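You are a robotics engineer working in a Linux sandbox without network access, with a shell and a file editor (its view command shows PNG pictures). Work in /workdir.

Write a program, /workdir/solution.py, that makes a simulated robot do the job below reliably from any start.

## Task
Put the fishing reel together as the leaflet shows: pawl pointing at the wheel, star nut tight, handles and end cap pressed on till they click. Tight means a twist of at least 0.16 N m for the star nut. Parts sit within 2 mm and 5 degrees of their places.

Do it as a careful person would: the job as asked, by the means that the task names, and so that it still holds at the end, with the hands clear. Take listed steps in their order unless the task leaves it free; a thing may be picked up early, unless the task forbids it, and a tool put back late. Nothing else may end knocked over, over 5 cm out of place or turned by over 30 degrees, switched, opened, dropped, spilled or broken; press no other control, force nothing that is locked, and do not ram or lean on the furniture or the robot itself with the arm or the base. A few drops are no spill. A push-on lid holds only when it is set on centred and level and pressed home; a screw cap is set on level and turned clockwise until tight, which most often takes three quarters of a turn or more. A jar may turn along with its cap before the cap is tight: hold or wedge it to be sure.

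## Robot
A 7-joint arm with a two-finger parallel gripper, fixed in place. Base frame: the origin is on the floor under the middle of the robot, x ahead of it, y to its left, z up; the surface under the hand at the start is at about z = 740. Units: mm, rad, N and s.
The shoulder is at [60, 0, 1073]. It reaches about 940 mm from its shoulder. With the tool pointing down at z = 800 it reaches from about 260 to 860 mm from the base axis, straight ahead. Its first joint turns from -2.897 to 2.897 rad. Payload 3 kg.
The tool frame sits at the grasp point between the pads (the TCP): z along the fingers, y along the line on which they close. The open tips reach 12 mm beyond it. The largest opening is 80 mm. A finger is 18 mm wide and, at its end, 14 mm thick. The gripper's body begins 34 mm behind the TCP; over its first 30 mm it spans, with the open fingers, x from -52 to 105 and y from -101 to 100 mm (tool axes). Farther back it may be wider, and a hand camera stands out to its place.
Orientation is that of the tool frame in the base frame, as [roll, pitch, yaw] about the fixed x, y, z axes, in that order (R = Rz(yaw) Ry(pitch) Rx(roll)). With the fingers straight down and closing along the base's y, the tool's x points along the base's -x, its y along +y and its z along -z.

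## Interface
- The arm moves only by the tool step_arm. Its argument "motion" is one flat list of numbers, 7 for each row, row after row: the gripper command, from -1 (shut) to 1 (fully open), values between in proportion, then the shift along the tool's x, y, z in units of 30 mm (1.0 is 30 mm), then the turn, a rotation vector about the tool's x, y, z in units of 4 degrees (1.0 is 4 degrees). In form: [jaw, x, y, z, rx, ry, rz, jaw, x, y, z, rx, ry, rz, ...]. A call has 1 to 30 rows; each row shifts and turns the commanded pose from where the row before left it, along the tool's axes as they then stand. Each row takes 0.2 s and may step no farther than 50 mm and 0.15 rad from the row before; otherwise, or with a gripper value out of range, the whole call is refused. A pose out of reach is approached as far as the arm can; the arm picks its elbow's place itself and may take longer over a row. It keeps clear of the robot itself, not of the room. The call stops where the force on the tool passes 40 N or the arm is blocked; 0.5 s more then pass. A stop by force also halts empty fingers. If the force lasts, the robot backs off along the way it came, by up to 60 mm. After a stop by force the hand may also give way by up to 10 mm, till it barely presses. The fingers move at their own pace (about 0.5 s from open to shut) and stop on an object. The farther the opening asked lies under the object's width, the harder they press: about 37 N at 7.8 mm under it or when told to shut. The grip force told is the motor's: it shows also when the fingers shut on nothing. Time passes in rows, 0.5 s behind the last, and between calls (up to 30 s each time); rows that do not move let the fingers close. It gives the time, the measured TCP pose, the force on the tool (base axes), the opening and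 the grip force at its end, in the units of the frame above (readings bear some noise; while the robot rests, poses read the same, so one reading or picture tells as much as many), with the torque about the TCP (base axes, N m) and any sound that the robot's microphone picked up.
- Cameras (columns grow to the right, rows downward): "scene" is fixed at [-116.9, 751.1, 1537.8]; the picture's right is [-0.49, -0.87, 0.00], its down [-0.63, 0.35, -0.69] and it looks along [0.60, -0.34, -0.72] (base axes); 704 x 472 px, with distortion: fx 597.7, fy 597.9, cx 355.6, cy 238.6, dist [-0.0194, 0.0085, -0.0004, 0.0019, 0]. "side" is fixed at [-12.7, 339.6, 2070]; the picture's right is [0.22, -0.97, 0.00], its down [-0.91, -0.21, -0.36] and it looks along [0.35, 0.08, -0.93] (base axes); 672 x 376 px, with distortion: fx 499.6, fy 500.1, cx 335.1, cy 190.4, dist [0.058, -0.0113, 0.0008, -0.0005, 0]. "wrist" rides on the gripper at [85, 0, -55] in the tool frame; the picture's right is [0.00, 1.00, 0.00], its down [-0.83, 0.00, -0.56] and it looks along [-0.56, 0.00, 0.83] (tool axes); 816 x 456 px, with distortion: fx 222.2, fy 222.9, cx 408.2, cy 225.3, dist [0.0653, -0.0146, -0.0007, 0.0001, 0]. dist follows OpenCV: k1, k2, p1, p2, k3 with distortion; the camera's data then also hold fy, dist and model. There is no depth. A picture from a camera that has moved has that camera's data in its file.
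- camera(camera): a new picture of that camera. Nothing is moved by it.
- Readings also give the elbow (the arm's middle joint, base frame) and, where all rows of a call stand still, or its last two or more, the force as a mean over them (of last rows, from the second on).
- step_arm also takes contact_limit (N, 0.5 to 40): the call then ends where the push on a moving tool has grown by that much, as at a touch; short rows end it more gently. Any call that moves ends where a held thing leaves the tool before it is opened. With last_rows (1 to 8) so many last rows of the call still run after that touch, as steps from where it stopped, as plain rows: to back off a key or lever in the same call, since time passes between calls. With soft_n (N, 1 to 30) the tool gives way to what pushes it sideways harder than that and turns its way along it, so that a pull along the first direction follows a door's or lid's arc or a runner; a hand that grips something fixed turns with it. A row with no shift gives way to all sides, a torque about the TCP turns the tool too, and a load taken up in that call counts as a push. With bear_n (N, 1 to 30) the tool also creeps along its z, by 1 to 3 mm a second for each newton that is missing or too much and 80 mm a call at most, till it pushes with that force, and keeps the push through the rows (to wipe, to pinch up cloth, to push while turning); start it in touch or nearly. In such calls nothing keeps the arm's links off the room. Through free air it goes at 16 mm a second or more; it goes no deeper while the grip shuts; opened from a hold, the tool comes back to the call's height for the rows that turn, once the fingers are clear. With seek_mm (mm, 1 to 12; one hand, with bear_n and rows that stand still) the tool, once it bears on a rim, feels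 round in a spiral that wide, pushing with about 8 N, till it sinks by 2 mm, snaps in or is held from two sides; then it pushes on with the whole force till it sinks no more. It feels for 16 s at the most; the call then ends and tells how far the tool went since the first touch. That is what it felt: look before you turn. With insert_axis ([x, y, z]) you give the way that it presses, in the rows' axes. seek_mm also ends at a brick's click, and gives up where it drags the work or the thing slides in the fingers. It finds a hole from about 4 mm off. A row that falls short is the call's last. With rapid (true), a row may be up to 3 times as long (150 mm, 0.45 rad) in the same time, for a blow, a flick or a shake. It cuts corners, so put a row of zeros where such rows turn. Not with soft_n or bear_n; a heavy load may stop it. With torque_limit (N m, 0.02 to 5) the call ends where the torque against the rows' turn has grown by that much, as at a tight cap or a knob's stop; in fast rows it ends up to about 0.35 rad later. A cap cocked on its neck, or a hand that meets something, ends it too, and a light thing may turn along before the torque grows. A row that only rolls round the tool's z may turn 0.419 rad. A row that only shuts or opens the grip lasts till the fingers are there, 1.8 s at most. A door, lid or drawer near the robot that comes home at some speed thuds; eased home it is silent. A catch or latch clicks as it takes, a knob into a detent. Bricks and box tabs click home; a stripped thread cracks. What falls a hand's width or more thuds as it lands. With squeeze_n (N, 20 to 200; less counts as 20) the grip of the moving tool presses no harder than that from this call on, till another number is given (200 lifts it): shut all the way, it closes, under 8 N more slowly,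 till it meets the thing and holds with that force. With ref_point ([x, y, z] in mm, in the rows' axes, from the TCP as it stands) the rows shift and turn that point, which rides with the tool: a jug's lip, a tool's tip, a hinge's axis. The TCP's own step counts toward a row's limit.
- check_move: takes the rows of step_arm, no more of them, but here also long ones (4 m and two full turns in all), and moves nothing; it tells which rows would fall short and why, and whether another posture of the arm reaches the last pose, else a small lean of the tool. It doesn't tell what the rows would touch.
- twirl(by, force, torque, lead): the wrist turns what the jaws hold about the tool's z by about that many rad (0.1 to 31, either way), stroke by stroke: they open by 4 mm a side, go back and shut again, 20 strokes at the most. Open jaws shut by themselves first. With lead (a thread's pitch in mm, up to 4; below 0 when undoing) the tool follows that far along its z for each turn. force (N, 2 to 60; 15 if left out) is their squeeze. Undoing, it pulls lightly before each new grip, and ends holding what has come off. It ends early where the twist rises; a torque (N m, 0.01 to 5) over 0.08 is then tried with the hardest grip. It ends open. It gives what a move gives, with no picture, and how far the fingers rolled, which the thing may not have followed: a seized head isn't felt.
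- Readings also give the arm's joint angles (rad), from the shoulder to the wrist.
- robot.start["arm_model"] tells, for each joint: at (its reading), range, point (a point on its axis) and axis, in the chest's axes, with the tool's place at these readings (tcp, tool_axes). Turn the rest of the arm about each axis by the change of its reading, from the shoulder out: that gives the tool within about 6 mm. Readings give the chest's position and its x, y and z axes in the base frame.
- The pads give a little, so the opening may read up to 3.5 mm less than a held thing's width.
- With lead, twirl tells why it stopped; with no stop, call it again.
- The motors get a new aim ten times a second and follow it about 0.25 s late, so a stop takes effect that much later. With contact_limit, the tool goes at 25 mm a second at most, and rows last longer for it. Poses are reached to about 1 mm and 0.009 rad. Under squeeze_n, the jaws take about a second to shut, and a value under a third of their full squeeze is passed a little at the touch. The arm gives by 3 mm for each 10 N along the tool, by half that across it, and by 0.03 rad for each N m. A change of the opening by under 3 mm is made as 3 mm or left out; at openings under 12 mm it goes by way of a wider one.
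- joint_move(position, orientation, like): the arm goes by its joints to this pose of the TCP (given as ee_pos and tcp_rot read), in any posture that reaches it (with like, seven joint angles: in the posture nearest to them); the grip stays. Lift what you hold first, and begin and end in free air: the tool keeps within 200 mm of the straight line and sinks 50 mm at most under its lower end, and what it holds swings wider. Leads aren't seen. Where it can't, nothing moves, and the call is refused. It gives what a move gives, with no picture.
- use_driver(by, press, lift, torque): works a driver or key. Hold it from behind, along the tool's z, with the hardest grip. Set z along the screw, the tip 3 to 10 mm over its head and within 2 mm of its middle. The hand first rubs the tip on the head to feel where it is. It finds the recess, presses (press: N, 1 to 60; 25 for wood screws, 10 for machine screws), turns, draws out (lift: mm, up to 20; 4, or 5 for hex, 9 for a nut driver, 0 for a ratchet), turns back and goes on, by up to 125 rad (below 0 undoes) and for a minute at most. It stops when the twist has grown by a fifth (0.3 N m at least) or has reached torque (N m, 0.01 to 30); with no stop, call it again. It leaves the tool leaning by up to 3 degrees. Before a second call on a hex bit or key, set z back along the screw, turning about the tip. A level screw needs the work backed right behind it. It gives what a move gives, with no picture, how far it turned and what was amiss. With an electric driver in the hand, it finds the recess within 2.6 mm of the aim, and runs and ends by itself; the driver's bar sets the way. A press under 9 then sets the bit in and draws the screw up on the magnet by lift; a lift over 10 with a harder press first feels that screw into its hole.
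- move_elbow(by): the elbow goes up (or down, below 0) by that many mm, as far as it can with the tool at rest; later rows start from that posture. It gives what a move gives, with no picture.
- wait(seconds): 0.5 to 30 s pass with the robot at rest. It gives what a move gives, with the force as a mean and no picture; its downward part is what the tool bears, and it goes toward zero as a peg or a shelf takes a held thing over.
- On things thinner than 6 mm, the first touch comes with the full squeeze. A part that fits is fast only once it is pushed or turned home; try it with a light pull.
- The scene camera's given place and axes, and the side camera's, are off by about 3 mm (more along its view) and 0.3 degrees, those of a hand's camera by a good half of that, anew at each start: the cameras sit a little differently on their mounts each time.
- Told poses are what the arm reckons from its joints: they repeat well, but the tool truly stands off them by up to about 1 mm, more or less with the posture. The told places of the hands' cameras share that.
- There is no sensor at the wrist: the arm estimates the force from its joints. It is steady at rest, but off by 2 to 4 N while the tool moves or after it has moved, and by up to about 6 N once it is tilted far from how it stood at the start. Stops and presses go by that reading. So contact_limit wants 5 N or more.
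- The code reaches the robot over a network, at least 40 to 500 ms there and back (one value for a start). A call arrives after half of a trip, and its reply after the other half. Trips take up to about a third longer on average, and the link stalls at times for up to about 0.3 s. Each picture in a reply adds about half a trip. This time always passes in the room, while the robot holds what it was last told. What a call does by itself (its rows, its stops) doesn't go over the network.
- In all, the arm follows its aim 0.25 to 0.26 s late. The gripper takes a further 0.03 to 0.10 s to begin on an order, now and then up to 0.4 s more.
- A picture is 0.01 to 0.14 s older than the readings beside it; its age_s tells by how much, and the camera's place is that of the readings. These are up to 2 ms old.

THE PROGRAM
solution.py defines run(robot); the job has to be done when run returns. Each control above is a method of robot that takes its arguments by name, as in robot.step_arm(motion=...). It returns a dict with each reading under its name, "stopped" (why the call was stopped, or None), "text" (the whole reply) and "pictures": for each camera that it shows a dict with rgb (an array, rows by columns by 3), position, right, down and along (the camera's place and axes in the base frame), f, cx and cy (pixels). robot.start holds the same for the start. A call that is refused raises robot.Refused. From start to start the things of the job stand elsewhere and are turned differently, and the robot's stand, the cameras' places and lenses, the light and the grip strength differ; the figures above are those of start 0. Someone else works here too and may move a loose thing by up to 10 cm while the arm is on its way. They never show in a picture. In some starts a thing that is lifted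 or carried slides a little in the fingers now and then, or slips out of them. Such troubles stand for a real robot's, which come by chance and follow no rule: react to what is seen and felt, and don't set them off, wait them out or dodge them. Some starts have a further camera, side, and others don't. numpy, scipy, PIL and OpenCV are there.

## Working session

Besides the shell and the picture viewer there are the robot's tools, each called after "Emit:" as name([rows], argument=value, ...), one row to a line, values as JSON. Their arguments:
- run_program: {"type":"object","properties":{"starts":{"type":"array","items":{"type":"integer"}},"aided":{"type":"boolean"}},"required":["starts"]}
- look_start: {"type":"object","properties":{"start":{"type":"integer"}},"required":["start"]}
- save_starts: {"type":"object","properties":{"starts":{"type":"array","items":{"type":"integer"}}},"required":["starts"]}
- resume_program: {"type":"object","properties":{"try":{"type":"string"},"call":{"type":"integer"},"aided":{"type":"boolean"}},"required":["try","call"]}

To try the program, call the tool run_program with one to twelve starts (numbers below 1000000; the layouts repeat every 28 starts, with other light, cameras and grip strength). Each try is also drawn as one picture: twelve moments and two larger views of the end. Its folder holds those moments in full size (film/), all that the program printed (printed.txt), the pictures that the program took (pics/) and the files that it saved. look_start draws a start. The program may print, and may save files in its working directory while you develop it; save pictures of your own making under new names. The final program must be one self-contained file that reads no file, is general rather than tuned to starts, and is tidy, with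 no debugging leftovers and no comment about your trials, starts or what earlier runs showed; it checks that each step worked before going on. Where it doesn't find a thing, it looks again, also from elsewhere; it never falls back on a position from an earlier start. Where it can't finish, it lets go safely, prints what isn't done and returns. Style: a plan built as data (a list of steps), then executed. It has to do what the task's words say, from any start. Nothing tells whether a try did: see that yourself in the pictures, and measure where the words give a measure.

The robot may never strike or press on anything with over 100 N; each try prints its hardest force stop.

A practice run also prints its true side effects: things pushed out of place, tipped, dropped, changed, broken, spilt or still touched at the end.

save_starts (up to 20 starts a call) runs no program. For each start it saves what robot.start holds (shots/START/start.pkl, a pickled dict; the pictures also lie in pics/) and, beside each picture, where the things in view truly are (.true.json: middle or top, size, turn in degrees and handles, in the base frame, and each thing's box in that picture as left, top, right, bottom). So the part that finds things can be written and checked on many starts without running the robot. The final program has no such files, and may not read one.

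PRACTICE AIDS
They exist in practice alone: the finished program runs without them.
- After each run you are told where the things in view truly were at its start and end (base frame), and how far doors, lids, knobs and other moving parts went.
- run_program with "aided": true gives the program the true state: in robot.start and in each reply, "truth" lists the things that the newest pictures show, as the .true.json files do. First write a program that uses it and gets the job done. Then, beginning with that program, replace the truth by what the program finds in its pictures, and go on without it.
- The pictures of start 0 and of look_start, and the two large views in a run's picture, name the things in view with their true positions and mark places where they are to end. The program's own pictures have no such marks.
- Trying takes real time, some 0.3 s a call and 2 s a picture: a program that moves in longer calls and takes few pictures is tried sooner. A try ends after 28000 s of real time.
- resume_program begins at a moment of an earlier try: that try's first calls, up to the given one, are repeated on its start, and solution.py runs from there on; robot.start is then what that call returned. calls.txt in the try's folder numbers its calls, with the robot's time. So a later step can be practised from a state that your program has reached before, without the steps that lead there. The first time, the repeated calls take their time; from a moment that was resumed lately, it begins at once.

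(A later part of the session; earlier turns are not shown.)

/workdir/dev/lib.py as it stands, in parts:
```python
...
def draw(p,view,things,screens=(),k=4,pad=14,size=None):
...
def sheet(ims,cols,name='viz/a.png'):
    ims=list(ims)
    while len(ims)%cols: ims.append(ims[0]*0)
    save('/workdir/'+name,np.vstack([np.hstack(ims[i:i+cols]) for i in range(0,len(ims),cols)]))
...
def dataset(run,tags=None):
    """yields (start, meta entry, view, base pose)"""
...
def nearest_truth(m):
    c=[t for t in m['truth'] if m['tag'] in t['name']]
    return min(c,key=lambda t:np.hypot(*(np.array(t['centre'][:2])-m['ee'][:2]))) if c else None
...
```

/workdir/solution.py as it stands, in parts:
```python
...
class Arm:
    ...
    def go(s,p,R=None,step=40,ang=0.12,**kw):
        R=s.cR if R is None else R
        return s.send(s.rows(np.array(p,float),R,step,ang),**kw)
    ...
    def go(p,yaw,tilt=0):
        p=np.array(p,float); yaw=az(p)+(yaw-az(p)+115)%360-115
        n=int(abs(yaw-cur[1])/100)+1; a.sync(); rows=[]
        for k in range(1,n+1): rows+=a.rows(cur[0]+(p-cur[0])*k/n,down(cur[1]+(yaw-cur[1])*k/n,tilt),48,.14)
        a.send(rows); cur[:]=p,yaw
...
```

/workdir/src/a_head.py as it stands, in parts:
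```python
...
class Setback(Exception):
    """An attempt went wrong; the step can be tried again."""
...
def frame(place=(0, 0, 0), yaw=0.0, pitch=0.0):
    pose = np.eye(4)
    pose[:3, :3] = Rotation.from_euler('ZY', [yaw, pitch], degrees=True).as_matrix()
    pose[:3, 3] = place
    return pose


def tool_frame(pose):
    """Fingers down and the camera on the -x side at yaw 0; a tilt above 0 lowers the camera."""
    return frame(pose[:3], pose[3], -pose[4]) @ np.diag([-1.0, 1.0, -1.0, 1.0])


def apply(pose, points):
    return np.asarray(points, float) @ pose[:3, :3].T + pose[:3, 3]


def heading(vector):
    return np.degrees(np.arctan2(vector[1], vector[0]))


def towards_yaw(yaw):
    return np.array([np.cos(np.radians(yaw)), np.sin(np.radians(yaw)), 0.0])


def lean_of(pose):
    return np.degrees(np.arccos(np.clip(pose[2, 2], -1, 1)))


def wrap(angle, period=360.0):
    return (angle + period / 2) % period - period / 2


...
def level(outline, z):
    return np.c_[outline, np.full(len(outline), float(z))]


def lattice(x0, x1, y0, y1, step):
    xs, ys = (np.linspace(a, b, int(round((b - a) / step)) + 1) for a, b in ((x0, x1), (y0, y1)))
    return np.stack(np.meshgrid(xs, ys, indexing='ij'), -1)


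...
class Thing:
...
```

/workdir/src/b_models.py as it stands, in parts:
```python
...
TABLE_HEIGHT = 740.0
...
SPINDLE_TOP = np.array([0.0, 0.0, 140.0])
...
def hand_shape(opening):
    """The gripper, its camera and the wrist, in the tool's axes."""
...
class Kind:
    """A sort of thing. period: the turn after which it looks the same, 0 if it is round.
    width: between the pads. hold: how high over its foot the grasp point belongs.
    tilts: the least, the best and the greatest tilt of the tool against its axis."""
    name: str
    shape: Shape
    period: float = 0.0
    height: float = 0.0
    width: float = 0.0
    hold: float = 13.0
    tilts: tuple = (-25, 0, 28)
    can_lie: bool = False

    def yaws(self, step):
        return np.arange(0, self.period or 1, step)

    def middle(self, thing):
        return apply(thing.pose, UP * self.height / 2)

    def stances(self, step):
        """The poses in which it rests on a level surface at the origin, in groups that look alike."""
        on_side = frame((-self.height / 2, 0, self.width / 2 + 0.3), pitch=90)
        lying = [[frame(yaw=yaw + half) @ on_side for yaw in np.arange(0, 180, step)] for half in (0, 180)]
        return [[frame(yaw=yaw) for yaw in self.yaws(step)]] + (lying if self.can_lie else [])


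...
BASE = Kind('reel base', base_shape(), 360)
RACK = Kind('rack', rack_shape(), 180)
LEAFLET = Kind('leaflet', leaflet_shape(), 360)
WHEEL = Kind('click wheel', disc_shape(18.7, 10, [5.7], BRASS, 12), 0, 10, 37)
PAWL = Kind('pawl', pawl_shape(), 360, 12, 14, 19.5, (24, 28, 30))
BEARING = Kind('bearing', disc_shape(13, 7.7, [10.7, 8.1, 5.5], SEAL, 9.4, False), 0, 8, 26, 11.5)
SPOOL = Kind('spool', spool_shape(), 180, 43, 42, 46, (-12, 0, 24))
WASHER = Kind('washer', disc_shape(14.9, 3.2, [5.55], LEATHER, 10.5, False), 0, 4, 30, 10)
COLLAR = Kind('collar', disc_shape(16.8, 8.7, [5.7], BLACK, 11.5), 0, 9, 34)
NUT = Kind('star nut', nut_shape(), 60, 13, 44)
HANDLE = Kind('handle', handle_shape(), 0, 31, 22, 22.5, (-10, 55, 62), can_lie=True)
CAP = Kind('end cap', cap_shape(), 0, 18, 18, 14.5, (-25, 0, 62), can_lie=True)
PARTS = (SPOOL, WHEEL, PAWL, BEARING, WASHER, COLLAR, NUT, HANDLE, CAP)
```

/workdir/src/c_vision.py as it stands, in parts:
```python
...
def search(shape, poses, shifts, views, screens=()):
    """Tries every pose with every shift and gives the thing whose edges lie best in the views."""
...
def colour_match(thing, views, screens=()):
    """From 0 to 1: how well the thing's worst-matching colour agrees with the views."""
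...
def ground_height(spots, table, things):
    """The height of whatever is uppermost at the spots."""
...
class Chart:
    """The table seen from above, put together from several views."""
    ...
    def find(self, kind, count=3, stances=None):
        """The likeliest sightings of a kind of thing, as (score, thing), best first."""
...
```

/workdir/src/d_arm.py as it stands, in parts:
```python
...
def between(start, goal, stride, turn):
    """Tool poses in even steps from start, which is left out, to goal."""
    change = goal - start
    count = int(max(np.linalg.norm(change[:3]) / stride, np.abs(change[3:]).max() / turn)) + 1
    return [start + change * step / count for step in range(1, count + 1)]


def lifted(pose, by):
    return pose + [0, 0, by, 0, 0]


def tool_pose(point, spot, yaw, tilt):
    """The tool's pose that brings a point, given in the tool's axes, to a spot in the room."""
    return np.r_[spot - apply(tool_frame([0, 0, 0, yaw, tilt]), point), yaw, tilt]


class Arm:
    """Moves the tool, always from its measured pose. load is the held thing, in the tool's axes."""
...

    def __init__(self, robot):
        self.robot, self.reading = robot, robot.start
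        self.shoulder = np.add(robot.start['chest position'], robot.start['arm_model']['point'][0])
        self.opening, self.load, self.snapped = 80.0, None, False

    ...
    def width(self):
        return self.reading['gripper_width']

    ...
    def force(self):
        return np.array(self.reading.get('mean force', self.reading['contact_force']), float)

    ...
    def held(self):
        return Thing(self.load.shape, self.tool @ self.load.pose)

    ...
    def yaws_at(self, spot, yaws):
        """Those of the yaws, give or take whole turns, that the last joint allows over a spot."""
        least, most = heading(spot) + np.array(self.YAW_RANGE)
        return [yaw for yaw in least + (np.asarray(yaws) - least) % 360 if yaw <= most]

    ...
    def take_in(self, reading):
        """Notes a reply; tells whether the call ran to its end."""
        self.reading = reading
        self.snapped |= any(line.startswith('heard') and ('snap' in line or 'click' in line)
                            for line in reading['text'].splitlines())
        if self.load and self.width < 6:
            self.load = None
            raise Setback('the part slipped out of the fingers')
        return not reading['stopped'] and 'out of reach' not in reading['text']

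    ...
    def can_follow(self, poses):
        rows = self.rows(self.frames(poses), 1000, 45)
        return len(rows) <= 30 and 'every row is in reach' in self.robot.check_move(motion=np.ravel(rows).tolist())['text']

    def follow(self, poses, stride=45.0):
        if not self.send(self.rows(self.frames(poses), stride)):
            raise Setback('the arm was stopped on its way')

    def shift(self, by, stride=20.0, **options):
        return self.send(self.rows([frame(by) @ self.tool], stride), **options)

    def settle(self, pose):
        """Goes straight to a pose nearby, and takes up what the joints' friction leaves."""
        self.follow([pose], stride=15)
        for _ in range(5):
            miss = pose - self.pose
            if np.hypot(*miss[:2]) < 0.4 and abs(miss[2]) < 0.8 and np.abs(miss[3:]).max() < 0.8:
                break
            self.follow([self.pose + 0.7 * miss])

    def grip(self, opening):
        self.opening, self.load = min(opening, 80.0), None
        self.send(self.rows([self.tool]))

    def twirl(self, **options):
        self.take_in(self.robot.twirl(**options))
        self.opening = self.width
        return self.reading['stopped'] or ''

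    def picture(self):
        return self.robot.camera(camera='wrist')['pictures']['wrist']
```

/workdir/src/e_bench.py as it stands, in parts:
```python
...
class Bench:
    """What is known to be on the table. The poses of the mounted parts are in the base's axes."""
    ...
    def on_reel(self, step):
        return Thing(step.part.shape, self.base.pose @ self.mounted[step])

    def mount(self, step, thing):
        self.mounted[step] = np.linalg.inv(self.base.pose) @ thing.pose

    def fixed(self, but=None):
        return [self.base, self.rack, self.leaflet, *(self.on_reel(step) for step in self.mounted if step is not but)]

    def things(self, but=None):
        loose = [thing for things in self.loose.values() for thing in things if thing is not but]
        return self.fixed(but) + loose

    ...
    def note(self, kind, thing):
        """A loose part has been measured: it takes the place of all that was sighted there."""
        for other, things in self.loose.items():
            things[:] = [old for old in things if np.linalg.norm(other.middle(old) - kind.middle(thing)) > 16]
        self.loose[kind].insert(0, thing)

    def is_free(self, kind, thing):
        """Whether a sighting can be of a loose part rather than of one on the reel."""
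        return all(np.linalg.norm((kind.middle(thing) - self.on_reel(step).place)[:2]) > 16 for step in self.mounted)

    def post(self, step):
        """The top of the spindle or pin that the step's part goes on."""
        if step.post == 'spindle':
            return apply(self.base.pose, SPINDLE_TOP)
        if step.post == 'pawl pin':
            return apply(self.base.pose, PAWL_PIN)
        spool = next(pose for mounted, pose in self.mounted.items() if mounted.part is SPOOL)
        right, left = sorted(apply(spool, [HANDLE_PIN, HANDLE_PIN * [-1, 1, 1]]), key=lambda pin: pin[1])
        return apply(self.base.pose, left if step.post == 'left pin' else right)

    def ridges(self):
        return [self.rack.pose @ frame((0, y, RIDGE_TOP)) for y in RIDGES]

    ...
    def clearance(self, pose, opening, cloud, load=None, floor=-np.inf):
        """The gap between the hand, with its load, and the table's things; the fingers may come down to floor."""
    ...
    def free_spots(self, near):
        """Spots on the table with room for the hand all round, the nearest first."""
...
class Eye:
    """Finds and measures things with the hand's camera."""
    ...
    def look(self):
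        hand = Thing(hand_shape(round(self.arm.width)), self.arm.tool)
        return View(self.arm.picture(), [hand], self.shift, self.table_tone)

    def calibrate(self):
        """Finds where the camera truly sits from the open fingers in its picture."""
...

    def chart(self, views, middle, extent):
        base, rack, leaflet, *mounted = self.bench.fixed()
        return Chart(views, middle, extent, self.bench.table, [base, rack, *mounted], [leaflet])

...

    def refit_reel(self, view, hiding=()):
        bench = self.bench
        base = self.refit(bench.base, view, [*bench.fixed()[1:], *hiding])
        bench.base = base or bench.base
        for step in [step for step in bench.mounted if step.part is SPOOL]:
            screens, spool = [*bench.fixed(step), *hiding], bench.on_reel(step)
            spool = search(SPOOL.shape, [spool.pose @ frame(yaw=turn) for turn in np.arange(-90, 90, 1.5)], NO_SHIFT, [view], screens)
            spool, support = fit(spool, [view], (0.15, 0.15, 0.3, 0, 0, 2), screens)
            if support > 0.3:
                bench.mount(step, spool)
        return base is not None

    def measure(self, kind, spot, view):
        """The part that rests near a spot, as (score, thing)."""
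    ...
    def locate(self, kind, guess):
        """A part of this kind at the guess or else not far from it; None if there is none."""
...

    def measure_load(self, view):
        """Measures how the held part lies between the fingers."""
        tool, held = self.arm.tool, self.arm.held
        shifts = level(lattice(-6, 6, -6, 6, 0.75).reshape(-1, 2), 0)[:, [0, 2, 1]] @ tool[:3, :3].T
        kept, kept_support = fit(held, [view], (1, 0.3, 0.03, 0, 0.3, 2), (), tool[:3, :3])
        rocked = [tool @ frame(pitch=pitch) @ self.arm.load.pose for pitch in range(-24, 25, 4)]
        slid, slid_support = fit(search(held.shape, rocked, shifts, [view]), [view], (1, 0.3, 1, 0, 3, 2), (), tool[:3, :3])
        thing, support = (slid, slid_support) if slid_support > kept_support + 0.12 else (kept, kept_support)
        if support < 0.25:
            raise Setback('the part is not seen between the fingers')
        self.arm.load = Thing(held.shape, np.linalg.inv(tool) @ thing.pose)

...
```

```bash
cd /workdir && python3 - <<'E'
p='/workdir/src/d_arm.py'; s=open(p).read()
s=s.replace('''        self.follow([pose], stride=15)
        for _ in range(5):
            miss = pose - self.pose
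            if np.hypot(*miss[:2]) < 0.4 and abs(miss[2]) < 0.8 and np.abs(miss[3:]).max() < 0.8:
                break
            self.follow([self.pose + 0.7 * miss])
''','''        for _ in range(6):
            miss = pose - self.pose
            if np.hypot(*miss[:2]) < within and abs(miss[2]) < 0.8 and np.abs(miss[3:]).max() < 0.8:
                break
            self.follow([self.pose + miss * (1.0 if np.abs(miss).max() > 2 else 0.7)], stride=15)
''').replace("def settle(self, pose):","def settle(self, pose, within=0.4):")
open(p,'w').write(s)
E
cat > src/f_moves.py <<'E'

# ---------------------------------------------------------------- planning moves

class Planner:
    """Chooses poses and ways for the hand that are in reach and clear of the things."""

    def __init__(self, arm, bench):
        self.arm, self.bench = arm, bench

    def route(self, goal):
        """Up, across at the lowest clear height, and down; None if there is no such way."""
        arm, start, cloud = self.arm, self.arm.pose, self.bench.cloud()
        for height in np.arange(max(start[2], goal[2]), self.bench.table + 420, 20):
            first, last = lifted(start, height - start[2]), lifted(goal, height - goal[2])
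            for detour in (0, 120):
                via = (first + last) / 2 - np.r_[detour * towards_yaw(heading(first + last)), 0, 0]
                path = [first, *between(first, via, 18, 7), *between(via, last, 18, 7)]
                if all(arm.stretch(pose) < arm.FULL_STRETCH + 8 and self.bench.clearance(pose, arm.opening, cloud, arm.load) > 12
                       for pose in path):
                    return [first, first, via, last, last, goal]
        return None

    def travel(self, goal):
        route = self.route(goal)
        if route is None:
            raise Setback('there is no clear way')
        self.arm.follow(route)

    def effort(self, pose):
        stretch, change = self.arm.stretch(pose), np.abs(pose - self.arm.pose)
        if stretch > self.arm.FULL_STRETCH:
            return np.inf
        return max(0, stretch - 645) / 15 + abs(pose[3] - heading(pose)) / 90 + change[3] / 120 + change[4] / 40

    def choose(self, options, rate):
        """The best pose in reach, or None. options: (cost, pose); rate gives a pose's further cost and its last form."""
        rated = []
        for cost, pose in sorted(((cost + self.effort(pose), pose) for cost, pose in options), key=lambda option: option[0]):
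            if cost == np.inf or (len(rated) > 20 and cost > min(total for total, _ in rated) + 2):
                break
            further, pose = rate(pose)
            if further < np.inf:
                rated.append((cost + further, pose))
        for _, pose in sorted(rated, key=lambda option: option[0])[:12]:
            route = self.route(lifted(pose, HOVER))
            if route and self.arm.can_follow([*route, pose]):
                return pose
        return None

    @staticmethod
    def tightness(gap):
        return max(0, 12 - gap) / 2.5 if gap > 1.5 else np.inf

    def grasp(self, kind, thing, for_mounting):
        """The tool's pose for taking a part: so that it can be mounted, or else just so that it can be shifted."""
        bench, axis, lean = self.bench, thing.pose[:3, 2], lean_of(thing.pose)
        spot, opening = apply(thing.pose, UP * kind.hold), kind.width + PLAY
        if lean > 8:
            yaws = heading(axis) + np.array([0, 180])
        else:
            yaws = thing.yaw + np.arange(0, 360, kind.grip_period if for_mounting else min(kind.grip_period, 180))
        options = []
        for yaw in self.arm.yaws_at(spot, yaws):
            along = lean * np.cos(np.radians(yaw - heading(axis)))
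            least, best, most = kind.tilts if for_mounting else (along - 36, along, along + 32)
            options += [(abs(tilt - best) / 10, np.r_[spot, yaw, tilt - along])
                        for tilt in {best, *np.arange(most, least - 1, -4)} if -50 < tilt - along < 40]
        others, cloud = bench.things(thing), bench.cloud(thing)
        tip = level(lattice(-10, 10, kind.width / 2, opening / 2 + 15.5, 3.5).reshape(-1, 2), 12)
        core = apply(thing.pose, np.outer(np.arange(0.125, kind.height, 0.25), UP))

        def rate(pose):
            tips = apply(tool_frame(pose), np.r_[tip, tip * [1, -1, 1]])
            pose = lifted(pose, max(0, np.max(ground_height(tips[:, :2], bench.table, others) + 1.2 - tips[:, 2])))
            gripped = apply(np.linalg.inv(tool_frame(pose)), core)
            overlap = 0.25 * np.sum((np.abs(gripped[:, 0]) < 9) & (gripped[:, 2] < 12))
            if overlap < 2:
                return np.inf, pose
            gap = bench.clearance(pose, opening, cloud, floor=kind.middle(thing)[2] + 2)
            return max(0, 6 - overlap) / 1.5 + self.tightness(gap), pose
        return self.choose(options, rate)

    def upright_tilt(self):
        axis = self.arm.load.pose[:3, 2]
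        return heading([-axis[2], -axis[0]])

    def holding_at(self, foot, yaw):
        """The tool's pose that holds the load upright with its foot at a spot."""
        return tool_pose(self.arm.load.place, foot, yaw, self.upright_tilt())

    def load_yaw(self):
        """The upright load's yaw less the tool's."""
        return heading((tool_frame(self.holding_at(np.zeros(3), 0)) @ self.arm.load.pose)[:, 0])

    def lowest(self, step, pose):
        """A pose over the step's post, raised to where the palm keeps off the spindle's top."""
        return lifted(pose, max(0, self.bench.post(step)[2] - PALM_ROOM - pose[2])) if step.post == 'spindle' else pose

    def mounting(self, step):
        """The tool's pose at the end of setting the load on its post."""
        bench, cloud = self.bench, self.bench.cloud()
        foot = np.r_[bench.post(step)[:2], bench.table + step.seat]
        yaws = np.arange(0, 360, 10)
        if step.facing is not None:
            yaws = bench.base.yaw + step.facing - self.load_yaw() + np.arange(0, 360, step.part.period)
        options = [(0, self.lowest(step, self.holding_at(foot, yaw))) for yaw in self.arm.yaws_at(foot, yaws)]
        return self.choose(options, lambda pose: (self.tightness(bench.clearance(pose, step.part.width + PLAY, cloud)), pose))

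    def pressing(self, step, height):
        """The tool's pose with the fingertips' lowest edge at this height on the axis of the step's post."""
        spot, cloud = np.r_[self.bench.post(step)[:2], height], self.bench.cloud(step)
        options = [(abs(tilt) / 8, tool_pose([9 * np.sign(tilt), 0, 12], spot, yaw, tilt))
                   for tilt in (0, 28, -47) for yaw in self.arm.yaws_at(spot, np.arange(0, 360, 10))]
        floor = height + 0.5
        return self.choose(options, lambda pose: (self.tightness(self.bench.clearance(pose, self.arm.opening, cloud, floor=floor)), pose))

    def parking(self, kind):
        """The tool's pose that lays the load on a free spot, turned so that it is easy to take again."""
        arm, bench, cloud = self.arm, self.bench, self.bench.cloud()
        tilt = self.upright_tilt()
        if kind.can_lie and abs(tilt) > 40:
            tilt -= 90 * np.sign(tilt)
        tool = tool_frame([0, 0, 0, 0, tilt])
        skin = np.r_[apply(tool @ arm.load.pose, kind.shape.skin), apply(tool, hand_shape(round(arm.width)).skin)]
        lying = tool @ arm.load.pose
        pointing = heading(lying[:, 2] if lean_of(lying) > 45 else lying[:, 0])
        options = [(rank / 4, np.r_[spot - UP * skin[:, 2].min(), yaw, tilt])
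                   for rank, spot in enumerate(bench.free_spots(arm.place)[:12])
                   for yaw in arm.yaws_at(spot, [heading(spot) + 90 - pointing])]
        floor = bench.table + 1
        return self.choose(options, lambda pose: (self.tightness(bench.clearance(pose, kind.width + PLAY, cloud, floor=floor)), pose))
E
cat > src/g_job.py <<'E'

# ---------------------------------------------------------------- the job

@dataclass(eq=False)
class Step:
    """Set a part on a post and finish it. seat: the height of its foot over the table when it is home.
    facing: its yaw on the base, where that matters. drive: the most force for setting it on."""
    part: Kind
    post: str
    seat: float
    finish: str
    facing: float = None
    drive: float = 8.0

    def __str__(self):
        return f'{self.part.name} on the {self.post}'


PLAN = [
    Step(WHEEL, 'spindle', 40, 'seat'),
    Step(PAWL, 'pawl pin', 35.5, 'seat', facing=90),
    Step(BEARING, 'spindle', 50, 'seat', drive=16),
    Step(SPOOL, 'spindle', 54, 'seat', facing=90),
    Step(BEARING, 'spindle', 95, 'seat', drive=16),
    Step(WASHER, 'spindle', 103, 'seat'),
    Step(COLLAR, 'spindle', 107, 'seat'),
    Step(NUT, 'spindle', 116, 'tighten'),
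    Step(HANDLE, 'right pin', 84, 'click', drive=10),
    Step(HANDLE, 'left pin', 84, 'click', drive=10),
    Step(CAP, 'spindle', 131, 'click'),
]

# Rounds of outlooks over the table: (radius, bearing from the reel's, the tool's yaw from that bearing, tilt).
OUTLOOKS = [
    [(470, -24, 0, -15), (470, 0, 0, -15), (470, 24, 0, -15)],
    [(620, 22, -60, -15), (600, 0, 0, -25), (620, -22, 60, -15)],
    [(380, -45, 0, -25), (360, 0, 0, -25), (380, 45, 0, -25)],
]
OUTLOOK_HEIGHT = 290.0
# Where a hole is sought when a part lands on the post's top, in mm along and across the line of sight.
NUDGES = [(0, 0), (1.6, 0), (-1.6, 0), (0, 1.6), (0, -1.6), (3.2, 0), (-3.2, 0)]
ATTEMPTS = 6
FIRM_PUSH = 31.0
NUT_TORQUE, NUT_PITCH = 0.3, 1.5


class Job:
    def __init__(self, robot):
        self.arm, self.bench = Arm(robot), Bench()
        self.eye, self.planner = Eye(self.arm, self.bench), Planner(self.arm, self.bench)
        self.searches = dict.fromkeys(PARTS, 0)

    def needed(self, pose, purpose):
        if pose is None:
            raise Setback(f'no pose for {purpose} is in reach')
        return pose

    # ---- finding things

    def outlook(self, bearing, radius, turn=0, yaw=0, tilt=-15):
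        place = radius * towards_yaw(bearing + turn) + UP * (self.bench.table + OUTLOOK_HEIGHT)
        return np.r_[place, bearing + turn + yaw, tilt]

    def look_round(self, bearing, outlooks):
        views = []
        for outlook in outlooks:
            pose = self.outlook(bearing, *outlook)
            self.planner.travel(pose) if self.bench.leaflet else self.arm.follow([pose])
            views.append(self.eye.look())
        return views, 700 * towards_yaw(bearing)

    def find_base(self, bearing):
        for turn in (0, 45, -45, 90, -90):
            views, middle = self.look_round(bearing + turn, OUTLOOKS[0][1:2])
            for score, base in Chart(views, middle, 700, TABLE_HEIGHT).find(BASE, 1):
                if score > LIKELY:
                    return base
        raise Setback('the reel base is not seen')

    def survey(self):
        """Finds the base, the rack and the leaflet, and sights the parts."""
        bench = self.bench
        self.arm.grip(80)
        self.eye.calibrate()
        bearing = heading(self.find_base(heading(self.arm.place)).place)
        for outlooks in OUTLOOKS:
            views, middle = self.look_round(bearing, outlooks)
            if self.eye.find_fixtures(views, middle):
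                return self.sight(PARTS, views, middle)
        raise Setback('the base, the rack or the leaflet is not seen')

    def sight(self, kinds, views, middle):
        """Notes where parts of these kinds seem to lie; each sighting is checked from close by before it is used."""
        bench, chart = self.bench, self.eye.chart(views, middle, 600)
        sightings = [(score, kind, thing) for kind in kinds for score, thing in chart.find(kind, 4) if bench.is_free(kind, thing)]
        for kind in kinds:
            bench.loose[kind] = []
        for score, kind, thing in sorted(sightings, key=lambda sighting: -sighting[0]):
            missing = sum(step.part is kind and step not in bench.mounted for step in PLAN)
            taken = any(np.linalg.norm(kind.middle(thing) - other.middle(old)) < 14 for other in kinds for old in bench.loose[other])
            if not taken and len(bench.loose[kind]) < missing + (score > SURE):
                bench.loose[kind].append(thing)

    def next_guess(self, kind):
        """Where to look for a part next. Without a sighting, the table is looked over again, each time from elsewhere."""
        bench = self.bench
        while not bench.loose[kind]:
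            self.searches[kind] += 1
            if self.searches[kind] > 3 * len(OUTLOOKS):
                raise Setback(f'no {kind.name} is seen')
            self.sight([kind], *self.look_round(heading(bench.base.place), OUTLOOKS[self.searches[kind] % len(OUTLOOKS)]))
            if kind in (BEARING, WASHER) and not bench.loose[kind]:
                bench.loose[kind].append(Thing(kind.shape, bench.ridges()[1]))
        return bench.loose[kind][0]

    # ---- taking and laying down

    def fetch(self, kind):
        """Ends with a part of this kind held so that it can be mounted."""
        arm, bench, planner, measured = self.arm, self.bench, self.planner, None
        for _ in range(16):
            thing = self.next_guess(kind)
            arm.opening = kind.width + PLAY
            grasp = planner.grasp(kind, thing, True)
            mountable = grasp is not None
            grasp = grasp if mountable else planner.grasp(kind, thing, False)
            if grasp is None:
                bench.loose[kind].remove(thing)
            elif thing is measured and np.abs(arm.pose - lifted(grasp, HOVER)).max() < 9:
                self.take(kind, thing, grasp)
                if mountable:
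                    return
                self.lay_down()
            else:
                planner.travel(lifted(grasp, HOVER))
                bench.loose[kind].remove(thing)
                measured = self.eye.locate(kind, thing)
                if measured:
                    bench.note(kind, measured)
        raise Setback(f'no {kind.name} could be taken')

    def take(self, kind, thing, grasp):
        arm = self.arm
        arm.follow([lifted(grasp, 22)], stride=20)
        if not arm.shift(grasp[:3] - arm.place, stride=5, contact_limit=10) and arm.place[2] > grasp[2] + 2.5:
            raise Setback(f'the fingers landed on something beside the {kind.name}')
        arm.settle(grasp, within=1.5)
        arm.grip(0)
        if abs(arm.width + 1 - kind.width) > 4:
            arm.grip(kind.width + PLAY)
            raise Setback(f'the fingers did not close on the {kind.name}')
        pose = np.linalg.inv(arm.tool) @ thing.pose
        squared = Rotation.align_vectors([pose[:3, 2] * [1, 0, 1]], [pose[:3, 2]])[0].as_matrix()
        pose[:3, :3], pose[1, 3] = squared @ pose[:3, :3], 0
        arm.load = Thing(kind.shape, pose)
        self.bench.loose[kind].remove(thing)
        arm.shift(UP * 20, stride=10)

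    def lay_down(self):
        arm = self.arm
        kind = next(kind for kind in PARTS if kind.shape is arm.load.shape)
        pose = self.needed(self.planner.parking(kind), f'laying the {kind.name} down')
        self.planner.travel(lifted(pose, 14))
        arm.shift(-18 * UP, stride=2.5, contact_limit=6)
        self.bench.note(kind, arm.held)
        arm.grip(kind.width + PLAY)
        arm.shift(UP * 30)

    # ---- mounting

    def set_on(self, step):
        """Lowers the held part onto its post and lets it go."""
        arm, bench, planner = self.arm, self.bench, self.planner
        yaw = self.needed(planner.mounting(step), f'setting the {step}')[3]
        planner.travel(planner.holding_at(bench.post(step) + 25 * UP, yaw))
        for along, across in NUDGES:
            view = self.eye.look()
            self.eye.measure_load(view)
            self.eye.refit_reel(view, [arm.held])
            if step.facing is not None:
                yaw += wrap(bench.base.yaw + step.facing - planner.load_yaw() - yaw, step.part.period)
            post = bench.post(step)
            aim = post + along * towards_yaw(yaw) + across * towards_yaw(yaw + 90)
            arm.settle(planner.holding_at(aim + 4 * UP, yaw))
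            end = planner.lowest(step, planner.holding_at(np.r_[aim[:2], bench.table + step.seat - 5], yaw))
            arm.shift((end[2] - arm.place[2]) * UP, stride=2.5, contact_limit=step.drive)
            if post[2] - arm.held.place[2] > (1.0 if step.part is BEARING else 3.5):
                bench.mount(step, arm.held)
                arm.grip(step.part.width + PLAY)
                arm.shift(UP * 35)
                return
            arm.follow([planner.holding_at(post + 25 * UP, yaw)])
        raise Setback('the part does not go on')

    def inspect(self, step):
        """How far the step's part is above its seat."""
        thing = self.eye.inspect(step) or self.look_at_post(step)
        if thing is None:
            raise Setback('the part is not on its post')
        return thing.place[2] - self.bench.table - step.seat

    def look_at_post(self, step):
        self.arm.opening = 60.0
        self.planner.travel(np.r_[self.bench.post(step)[:2], self.bench.table + SPINDLE_TOP[2] + 40, self.bench.base.yaw + 30, 0])
        return self.eye.inspect(step)

    def press(self, step, height, firmly):
        """Pushes the part's top down to a height with the fingertips; firmly: on till it snaps or bears a firm push."""
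        arm, bench = self.arm, self.bench
        pose = self.needed(self.planner.pressing(step, height), f'pressing the {step}')
        above = lifted(pose, max(bench.post(step)[2], bench.on_reel(step).place[2] + step.part.height) + 7 - height)
        self.planner.travel(above)
        arm.settle(above, within=0.6)
        rest = arm.force[2]
        arm.shift(pose[:3] - arm.place, stride=4, contact_limit=FIRM_PUSH - 4)
        for _ in range(14 if firmly else 0):
            if arm.snapped or arm.force[2] - rest > FIRM_PUSH or not arm.shift(-2 * UP):
                break
        arm.shift((above[2] - arm.place[2] + 30) * UP)

    def seat(self, step):
        """Sees that the part has slid home, and pushes it there if it has not."""
        home = self.bench.table + step.seat + step.part.height
        under_palm = self.bench.post(step)[2] - PALM_ROOM - 12
        for _ in range(3):
            above_seat = self.inspect(step)
            if above_seat < 2.5:
                return
            self.arm.opening = ASTRIDE if step.post == 'spindle' else 0.0
            if step.post == 'spindle' and home < under_palm < home + above_seat - 15:
                self.press(step, under_palm, firmly=False)
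            self.press(step, home, firmly=True)
        raise Setback('the part does not go down to its seat')

    def tighten(self, step):
        """Turns the nut down its thread till it bears the twist."""
        arm, bench = self.arm, self.bench
        self.inspect(step)
        nut = bench.on_reel(step)
        yaw = bench.base.yaw + wrap(nut.yaw - bench.base.yaw, step.part.period)
        grasp = np.r_[bench.post(step)[:2], nut.place[2] + step.part.hold, yaw, 0]
        arm.opening = step.part.width + PLAY
        self.planner.travel(lifted(grasp, 25))
        arm.settle(grasp)
        tight = any('rose to the torque' in arm.twirl(by=4 * np.pi, force=15, torque=NUT_TORQUE, lead=NUT_PITCH) for _ in range(5))
        arm.shift(UP * 40)
        if not tight or self.inspect(step) > 2.5:
            raise Setback('the nut is not tight')

    def click(self, step):
        """Presses the part on till it is heard to click."""
        self.inspect(step)
        if not self.arm.snapped:
            self.arm.opening = 0.0
            self.press(step, self.bench.table + step.seat + step.part.height, firmly=True)
        if self.inspect(step) > 2.5 or not self.arm.snapped:
            raise Setback('the part has not clicked home')

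    # ---- carrying the plan out

    def perform(self, step):
        self.arm.snapped = False
        for attempt in range(ATTEMPTS):
            try:
                if self.arm.load:
                    self.lay_down()
                if not (attempt and self.look_at_post(step)):
                    self.fetch(step.part)
                    self.set_on(step)
                return getattr(self, step.finish)(step)
            except Setback as setback:
                print(f'{step}: {setback}')
        raise Setback(f'gave up after {ATTEMPTS} attempts')

    def withdraw(self):
        """Lays down what is still held and takes the hand away."""
        if self.arm.load:
            self.lay_down()
        if self.bench.leaflet:
            self.planner.travel(self.outlook(heading(self.bench.base.place), 470))


def run(robot):
    job, steps = Job(robot), list(PLAN)
    try:
        job.survey()
        while steps:
            job.perform(steps[0])
            steps.pop(0)
    except (Setback, robot.Refused) as trouble:
        print(f'Stopped: {trouble}')
    try:
        job.withdraw()
    except (Setback, robot.Refused) as trouble:
        print(f'The hand could not withdraw: {trouble}')
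    print('Not done: ' + ', '.join(map(str, steps)) if steps else 'The reel is put together.')
E
python3 - <<'E'
p='/workdir/src/b_models.py'; s=open(p).read()
s=s.replace("""    can_lie: bool = False
""","""    can_lie: bool = False
    grip_period: float = 15.0
""")
s=s.replace("    tilts: the least, the best and the greatest tilt of the tool against its axis.\"\"\"","    tilts: the least, the best and the greatest tilt of the tool against its axis.\n    grip_period: the turn from one way of gripping it to the next.\"\"\"")
s=s.replace("12, 14, 19.5, (24, 28, 30))","12, 14, 19.5, (24, 28, 30), grip_period=360)").replace("60, 13, 44)","60, 13, 44, grip_period=60)")
open(p,'w').write(s)
p='/workdir/src/f_moves.py'; s=open(p).read()
s=s.replace("class Planner:",'''HOVER = 55.0        # the height over a grasp from which the part is measured
PLAY = 11.0         # how much wider than a part the fingers open
ASTRIDE = 15.0      # the opening with which the fingertips pass down the spindle
PALM_ROOM = 31.0    # how far the grasp point may go below the spindle's top


class Planner:''',1)
open(p,'w').write(s)
p='/workdir/src/e_bench.py'; s=open(p).read()
s=s.replace("    def chart(self, views",'''    def find_fixtures(self, views, middle):
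        """Finds the base, the rack and the leaflet behind them; tells whether all were seen."""
        bench, chart = self.bench, Chart(views, middle, 600, TABLE_HEIGHT)
        bases, racks = ([thing for score, thing in chart.find(kind, 1) if score > LIKELY] for kind in (BASE, RACK))
        if not (bases and racks):
            return False
        facing = [[frame(yaw=bases[0].yaw + turn) for turn in range(-30, 31, 5)]]
        for _, leaflet in chart.find(LEAFLET, 4, facing):
            if 100 < apply(np.linalg.inv(bases[0].pose), leaflet.place)[0] < 330:
                sideways = np.outer(np.arange(-80, 81, 1.5), leaflet.pose[:3, 1])
                bench.leaflet = fit(search(LEAFLET.shape, [leaflet.pose], sideways, views), views, (3, 3, 0, 0, 0, 1))[0]
                bench.base, bench.rack, bench.table_outline = bases[0], racks[0], chart.table_outline
                return True
        return False

    def chart(self, views''',1)
open(p,'w').write(s)
E
cat > dev/debug.py <<'E'


# ======== development wrapper
import pickle, time, traceback
np.set_printoptions(precision=1, suppress=True, linewidth=200)
_run = run
REC = []
class Spy:
    def __init__(s, r): s.r, s.start, s.Refused, s.truth, s.n, s.pics, s.clock = r, r.start, r.Refused, [], 0, 0, 0
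    def __getattr__(s, name):
        def call(**kw):
            out = getattr(s.r, name)(**kw); s.n += 1
            if name == 'camera':
                s.pics += 1; s.truth = out.get('truth') or []
            if 'clock' in out: s.clock = out['clock']
            if name == 'check_move':
                if 'every row is in reach' not in out['text']: log('  check:', out['text'][:160].replace('\n', ' '))
            elif name != 'camera':
                heard = [l for l in out['text'].split('\n') if l.startswith('heard') or 'out of reach' in l]
                if out['stopped'] or heard or name == 'twirl' or np.linalg.norm(out['contact_force']) > 9:
                    log('  ', name[:5], np.array(out['ee_pos']), 'F', np.array(out['contact_force']), 'w', out['gripper_width'], (out['stopped'] or '').replace("the force on the tool changed by as much as was asked; the commanded pose now lies on the row's line, as far along as the tool got", 'TOUCH')[:150], heard or '', out.get('fingers rolled', ''))
            return out
        return call
def log(*a):
    with open('log.txt', 'a') as f: print(f'{SPY.n:3d} p{SPY.pics} {SPY.clock:.0f}s', *a, file=f)
def versus(kind, thing):
    if thing is None: return 'None'
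    key = kind.name.split()[-1]
    c = apply(thing.pose, [6.5 if kind is PAWL else 0, 0, {SPOOL: 47}.get(kind, kind.height) / 2])
    T = [t for t in SPY.truth if t['name'].endswith(key)]
    out = f'{c} lean {lean_of(thing.pose):.0f}'
    if T:
        t = min(T, key=lambda t: np.linalg.norm(t['centre'] - c))
        out += f" ERR {c - t['centre']} tilt {t['tilt']}"
        if lean_of(thing.pose) > 60: out += f" dyaw {wrap(heading(thing.pose[:3, 2]) - t['yaw'] - 180):.0f}"
        elif kind.period: out += f" dyaw {wrap(thing.yaw - t['yaw'] - 180, kind.period):.1f} yaw {wrap(t['yaw'] + 180 - JOB.bench.base.yaw, kind.period):.0f}"
    return out
def kind_of(thing): return next(k for k in PARTS if k.shape is thing.shape)
def state():
    b, a = JOB.bench, JOB.arm
    P = lambda t: None if t is None else t.pose.copy()
    return dict(pic=SPY.pics, call=SPY.n, base=P(b.base), rack=P(b.rack), leaflet=P(b.leaflet), outline=b.table_outline, loose={k.name: [P(t) for t in v] for k, v in b.loose.items()},
                mounted={PLAN.index(k): v for k, v in b.mounted.items()}, load=a.load and (kind_of(a.load).name, P(a.load)), reading={k: v for k, v in a.reading.items() if k != 'pictures'},
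                opening=a.opening, shift=JOB.eye.shift, tone=JOB.eye.table_tone, truth=SPY.truth, step=STEP[0])
STEP = [None]
def hook(cls, name, after=None, before=None):
    old = getattr(cls, name)
    def new(self, *a, **k):
        if before: before(self, *a)
        out = old(self, *a, **k)
        if after: after(self, out, *a)
        return out
    setattr(cls, name, new)
def rec(tag, **k):
    REC.append(dict(tag=tag, **state(), **k)); pickle.dump(REC, open('rec.pkl', 'wb'))
FITS = []
_fit = fit
def fit(*a, **k):
    out = _fit(*a, **k); FITS.append(out[1]); return out
def _step(s, step): STEP[0] = PLAN.index(step); log('STEP', STEP[0], step); rec('step')
hook(Job, 'perform', before=_step)
hook(Eye, 'look', lambda s, out: rec('look'))
hook(Job, 'survey', lambda s, out: log('survey base', s.bench.base.place, round(s.bench.base.yaw, 1), 'leaflet', apply(np.linalg.inv(s.bench.base.pose), s.bench.leaflet.place), {k.name[-6:]: len(v) for k, v in s.bench.loose.items()}, 'cam', s.eye.shift))
hook(Eye, 'measure', lambda s, out, kind, *a: log('  measure', kind.name, round(out[0], 2), versus(kind, out[1])))
hook(Eye, 'measure_load', lambda s, out, v: log('  load', np.round(FITS[-2:], 2).tolist(), s.arm.load.place, versus(kind_of(s.arm.load), s.arm.held)), lambda s, v: log('  load prior', s.arm.load.place))
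hook(Eye, 'refit_reel', lambda s, out, *a: log('  base', out, s.bench.base.place, round(s.bench.base.yaw, 1), [round(heading(p[:, 0]), 1) for k, p in s.bench.mounted.items() if k.part is SPOOL]))
hook(Eye, 'inspect', lambda s, out, step: log('  inspect', round(FITS[-1], 2), out and round(out.place[2] - s.bench.table - step.seat, 1), versus(step.part, out)))
for _n in ('grasp', 'mounting', 'pressing', 'parking'):
    hook(Planner, _n, lambda s, out, *a, _n=_n: log('  plan', _n, out, a[2:] if _n == 'grasp' else ''))
hook(Job, 'take', lambda s, out, *a: log('  took w', s.arm.width))
hook(Job, 'sight', lambda s, out, kinds, *a: log('  sight', {k.name: [t.place.round().tolist() for t in s.bench.loose[k]] for k in kinds} if len(kinds) == 1 else ''))
def _init(s, out, r):
    global JOB
    JOB = s
hook(Job, '__init__', _init)
_print = print
def print(*a, **k):
    if 'file' not in k: log('PRINT', *a)
    _print(*a, **k)
def run(robot):
    global SPY
    SPY = Spy(robot); t = time.time()
    try: _run(SPY)
    except Exception: _print(traceback.format_exc()[-900:])
    _print('clock', SPY.clock, 'real', round(time.time() - t), 'cpu', round(time.process_time()))
E
cat > dev/build.sh <<'E'
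#!/bin/bash
cd /workdir; cat src/*.py "$@" > solution.py; python3 -m py_compile solution.py && wc -l solution.py
E
chmod +x dev/build.sh; dev/build.sh dev/debug.py; python3 -m pyflakes solution.py 2>&1 | head; python3 -c "import scipy; print(scipy.__version__)"
```

```text
1447 solution.py
python3.13: No module named pyflakes
1.16.1
```

```bash
cd /workdir && cat > dev/t11.py <<'E'
exec(open('/workdir/dev/lib.py').read())
K={k.name.split()[-1]:k for k in PARTS}
res={k:[] for k in K}; false={k:[] for k in K}; t0=time.time(); n=0
rng=np.random.default_rng(0)
for s,m,v,B in dataset('018',list(K)):
    b=Bench(); b.base=Thing(BASE.shape,B); b.rack=Thing(RACK.shape,B@frame((40,220,0))); b.leaflet=Thing(LEAFLET.shape,B@frame((170,0,0)))
    e=Eye(None,b); t=nearest_truth(m)
    if t is None: continue
    k=K[m['tag']]; c=np.array(t['centre'],float); spot=c+rng.uniform(-5,5,3)*[1,1,0]
    if k is PAWL: spot=spot-6.5*towards_yaw(t['yaw']-180)
    q,th=e.measure(k,spot,v); n+=1
    if th is None: res[m['tag']].append('None'); continue
    cc=apply(th.pose,[6.5 if k is PAWL else 0,0,{SPOOL:47}.get(k,k.height)/2]); d=cc-c
    dy=wrap(heading(th.pose[:3,2])-t['yaw']-180) if k is HANDLE else wrap(th.yaw-t['yaw']-180,k.period) if k.period else 0
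    res[m['tag']].append(f"{q*100:.0f}/{np.linalg.norm(d):.1f}"+(f"/y{dy:.0f}" if abs(dy)>2 else '')+(f"/L{lean_of(th.pose):.0f}v{t['tilt']}" if k is not HANDLE and (t['tilt']>2 or lean_of(th.pose)>2) else ''))
    if n%3==0:
        for k2 in K:
            if k2!=m['tag'] and k2!='spool':
                q2,_=e.measure(K[k2],c,v)
                if q2>.2: false[k2].append(f"{m['tag']}{q2*100:.0f}")
for k in K: print(k,' '.join(res[k]),'\n    FALSE',false[k])
print(n,time.time()-t0)
E
timeout 580 python3 dev/t11.py
```

```text
spool 81/1.1 88/0.9 64/1.4 66/0.6 78/0.6 93/0.7 61/2.3 79/1.7 68/0.7 84/1.5 74/0.6 86/1.0 
    FALSE []
wheel 66/0.7 69/1.1 58/2.0 64/1.2 64/0.1 68/1.4 54/1.4 58/2.3 30/0.9 65/0.6 73/0.9 63/0.9 70/1.6 
    FALSE ['washer24', 'spool26', 'spool22', 'spool23', 'spool22']
pawl 84/0.8 88/1.7 86/0.9 86/1.2 87/2.2 83/1.0 89/1.2 87/1.2 71/1.4 82/0.4 89/1.4 84/0.6 74/0.6 
    FALSE ['bearing21']
bearing 93/0.9 90/1.1 92/1.2 89/1.1 10/5.1/L0v30 9/1.7/L29v30 45/4.9/L20v0 52/2.6/L15v0 63/0.7 44/2.2/L15v0 62/2.1/L14v0 59/0.8 56/1.9/L13v0 61/2.7 21/5.7/L20v28 78/3.1/L26v28 54/2.8/L11v0 49/2.5/L22v0 59/2.2/L9v0 64/1.7/L11v0 68/1.4 70/1.6 63/1.6 69/1.9/L13v0 81/0.1 73/1.3 54/2.6/L16v0 63/1.2 60/2.5/L14v0 51/2.9/L16v0 
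    FALSE []
washer 90/1.3/L29v27 92/1.0/L27v27 56/1.6 65/0.9 83/0.7/L28v26 77/0.8/L27v26 92/2.3/L28v27 90/3.4/L26v27 91/1.4 91/1.2 89/1.1/L27v27 84/1.4/L27v27 87/0.5 84/1.7/L2v0 
    FALSE []
collar 75/1.4 82/1.5 83/0.6 79/0.9 73/2.3 84/2.4 74/0.9 82/0.8 73/1.4 81/1.5 78/0.7 85/1.8 85/2.0 
    FALSE ['nut23']
nut 32/1.9 61/1.3 87/1.0 92/1.4 93/0.8 95/1.1 94/1.4 92/2.1 94/0.8 94/0.5 91/1.3 95/1.4 92/0.7 96/1.5 92/0.9 91/1.6 
    FALSE []
handle 62/1.4 66/0.7 79/0.9 79/1.1 30/1.6/y-2 63/1.3 40/1.8/y3 72/1.0 58/0.9 79/1.0 67/0.6 86/0.7 58/1.6 76/1.2 81/1.2 72/1.2 72/1.3 69/1.4 87/1.0 58/1.0 78/1.5 72/1.3 69/1.3 60/0.4 66/0.7 76/1.1 73/0.5 77/1.1 64/1.4 57/0.8 67/1.2 
    FALSE ['nut26', 'nut22', 'nut29', 'nut23', 'nut24']
cap 81/1.6 82/0.6 75/1.4 78/1.4 80/0.7 84/1.4 75/1.6 80/1.0 61/2.1 75/2.1 80/1.1 84/1.5 76/0.8 84/0.7 73/1.7 
    FALSE ['bearing28', 'washer30', 'wheel27', 'spool28', 'wheel30', 'spool32', 'wheel32', 'washer36', 'spool36', 'wheel27', 'bearing37', 'washer38', 'spool25', 'wheel25', 'spool31']
157 118.0276710987091
```

```bash
cd /workdir && cat > dev/t12.py <<'E'
exec(open('/workdir/dev/lib.py').read())
ims=[]
for i,(s,m,v,B) in enumerate(dataset('018',['bearing'])):
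    if i not in (0,4,5,6,7,9,14,15,16,17,26,29): continue
    b=Bench(); b.base=Thing(BASE.shape,B); b.rack=Thing(RACK.shape,B@frame((40,220,0))); b.leaflet=Thing(LEAFLET.shape,B@frame((170,0,0)))
    e=Eye(None,b); t=nearest_truth(m); c=np.array(t['centre'],float)
    q,th=e.measure(BEARING,c,v)
    print(i,s,apply(np.linalg.inv(b.rack.pose),c),t['tilt'],round(q,2),round(colour_match(th,[v],b.fixed()),2))
    ims.append(draw(v.p,v,[th],b.fixed(),pad=16,size=380))
sheet(ims,4)
E
python3 dev/t12.py
```

```text
0 12 [ 0. 50. 19.] 0 0.93 0.38
4 16 [-0.16 43.14 18.  ] 30 0.13 0.14
5 16 [-0.16 43.14 18.  ] 30 0.09 0.03
6 16 [ -0.16 -50.2   19.  ] 0 0.46 0.26
7 16 [ -0.16 -50.2   19.  ] 0 0.51 0.3
9 2 [-0.16 50.21 19.  ] 0 0.41 0.19
14 22 [  0. -42.  18.] 28 0.38 0.52
15 22 [  0. -42.  18.] 28 0.78 0.52
16 24 [ 0.14 50.42 19.  ] 0 0.61 0.35
17 24 [ 0.14 50.42 19.  ] 0 0.64 0.34
26 9 [ 0. 50. 19.] 0 0.54 0.45
29 9 [  0. -50.  19.] 0 0.49 0.46
```

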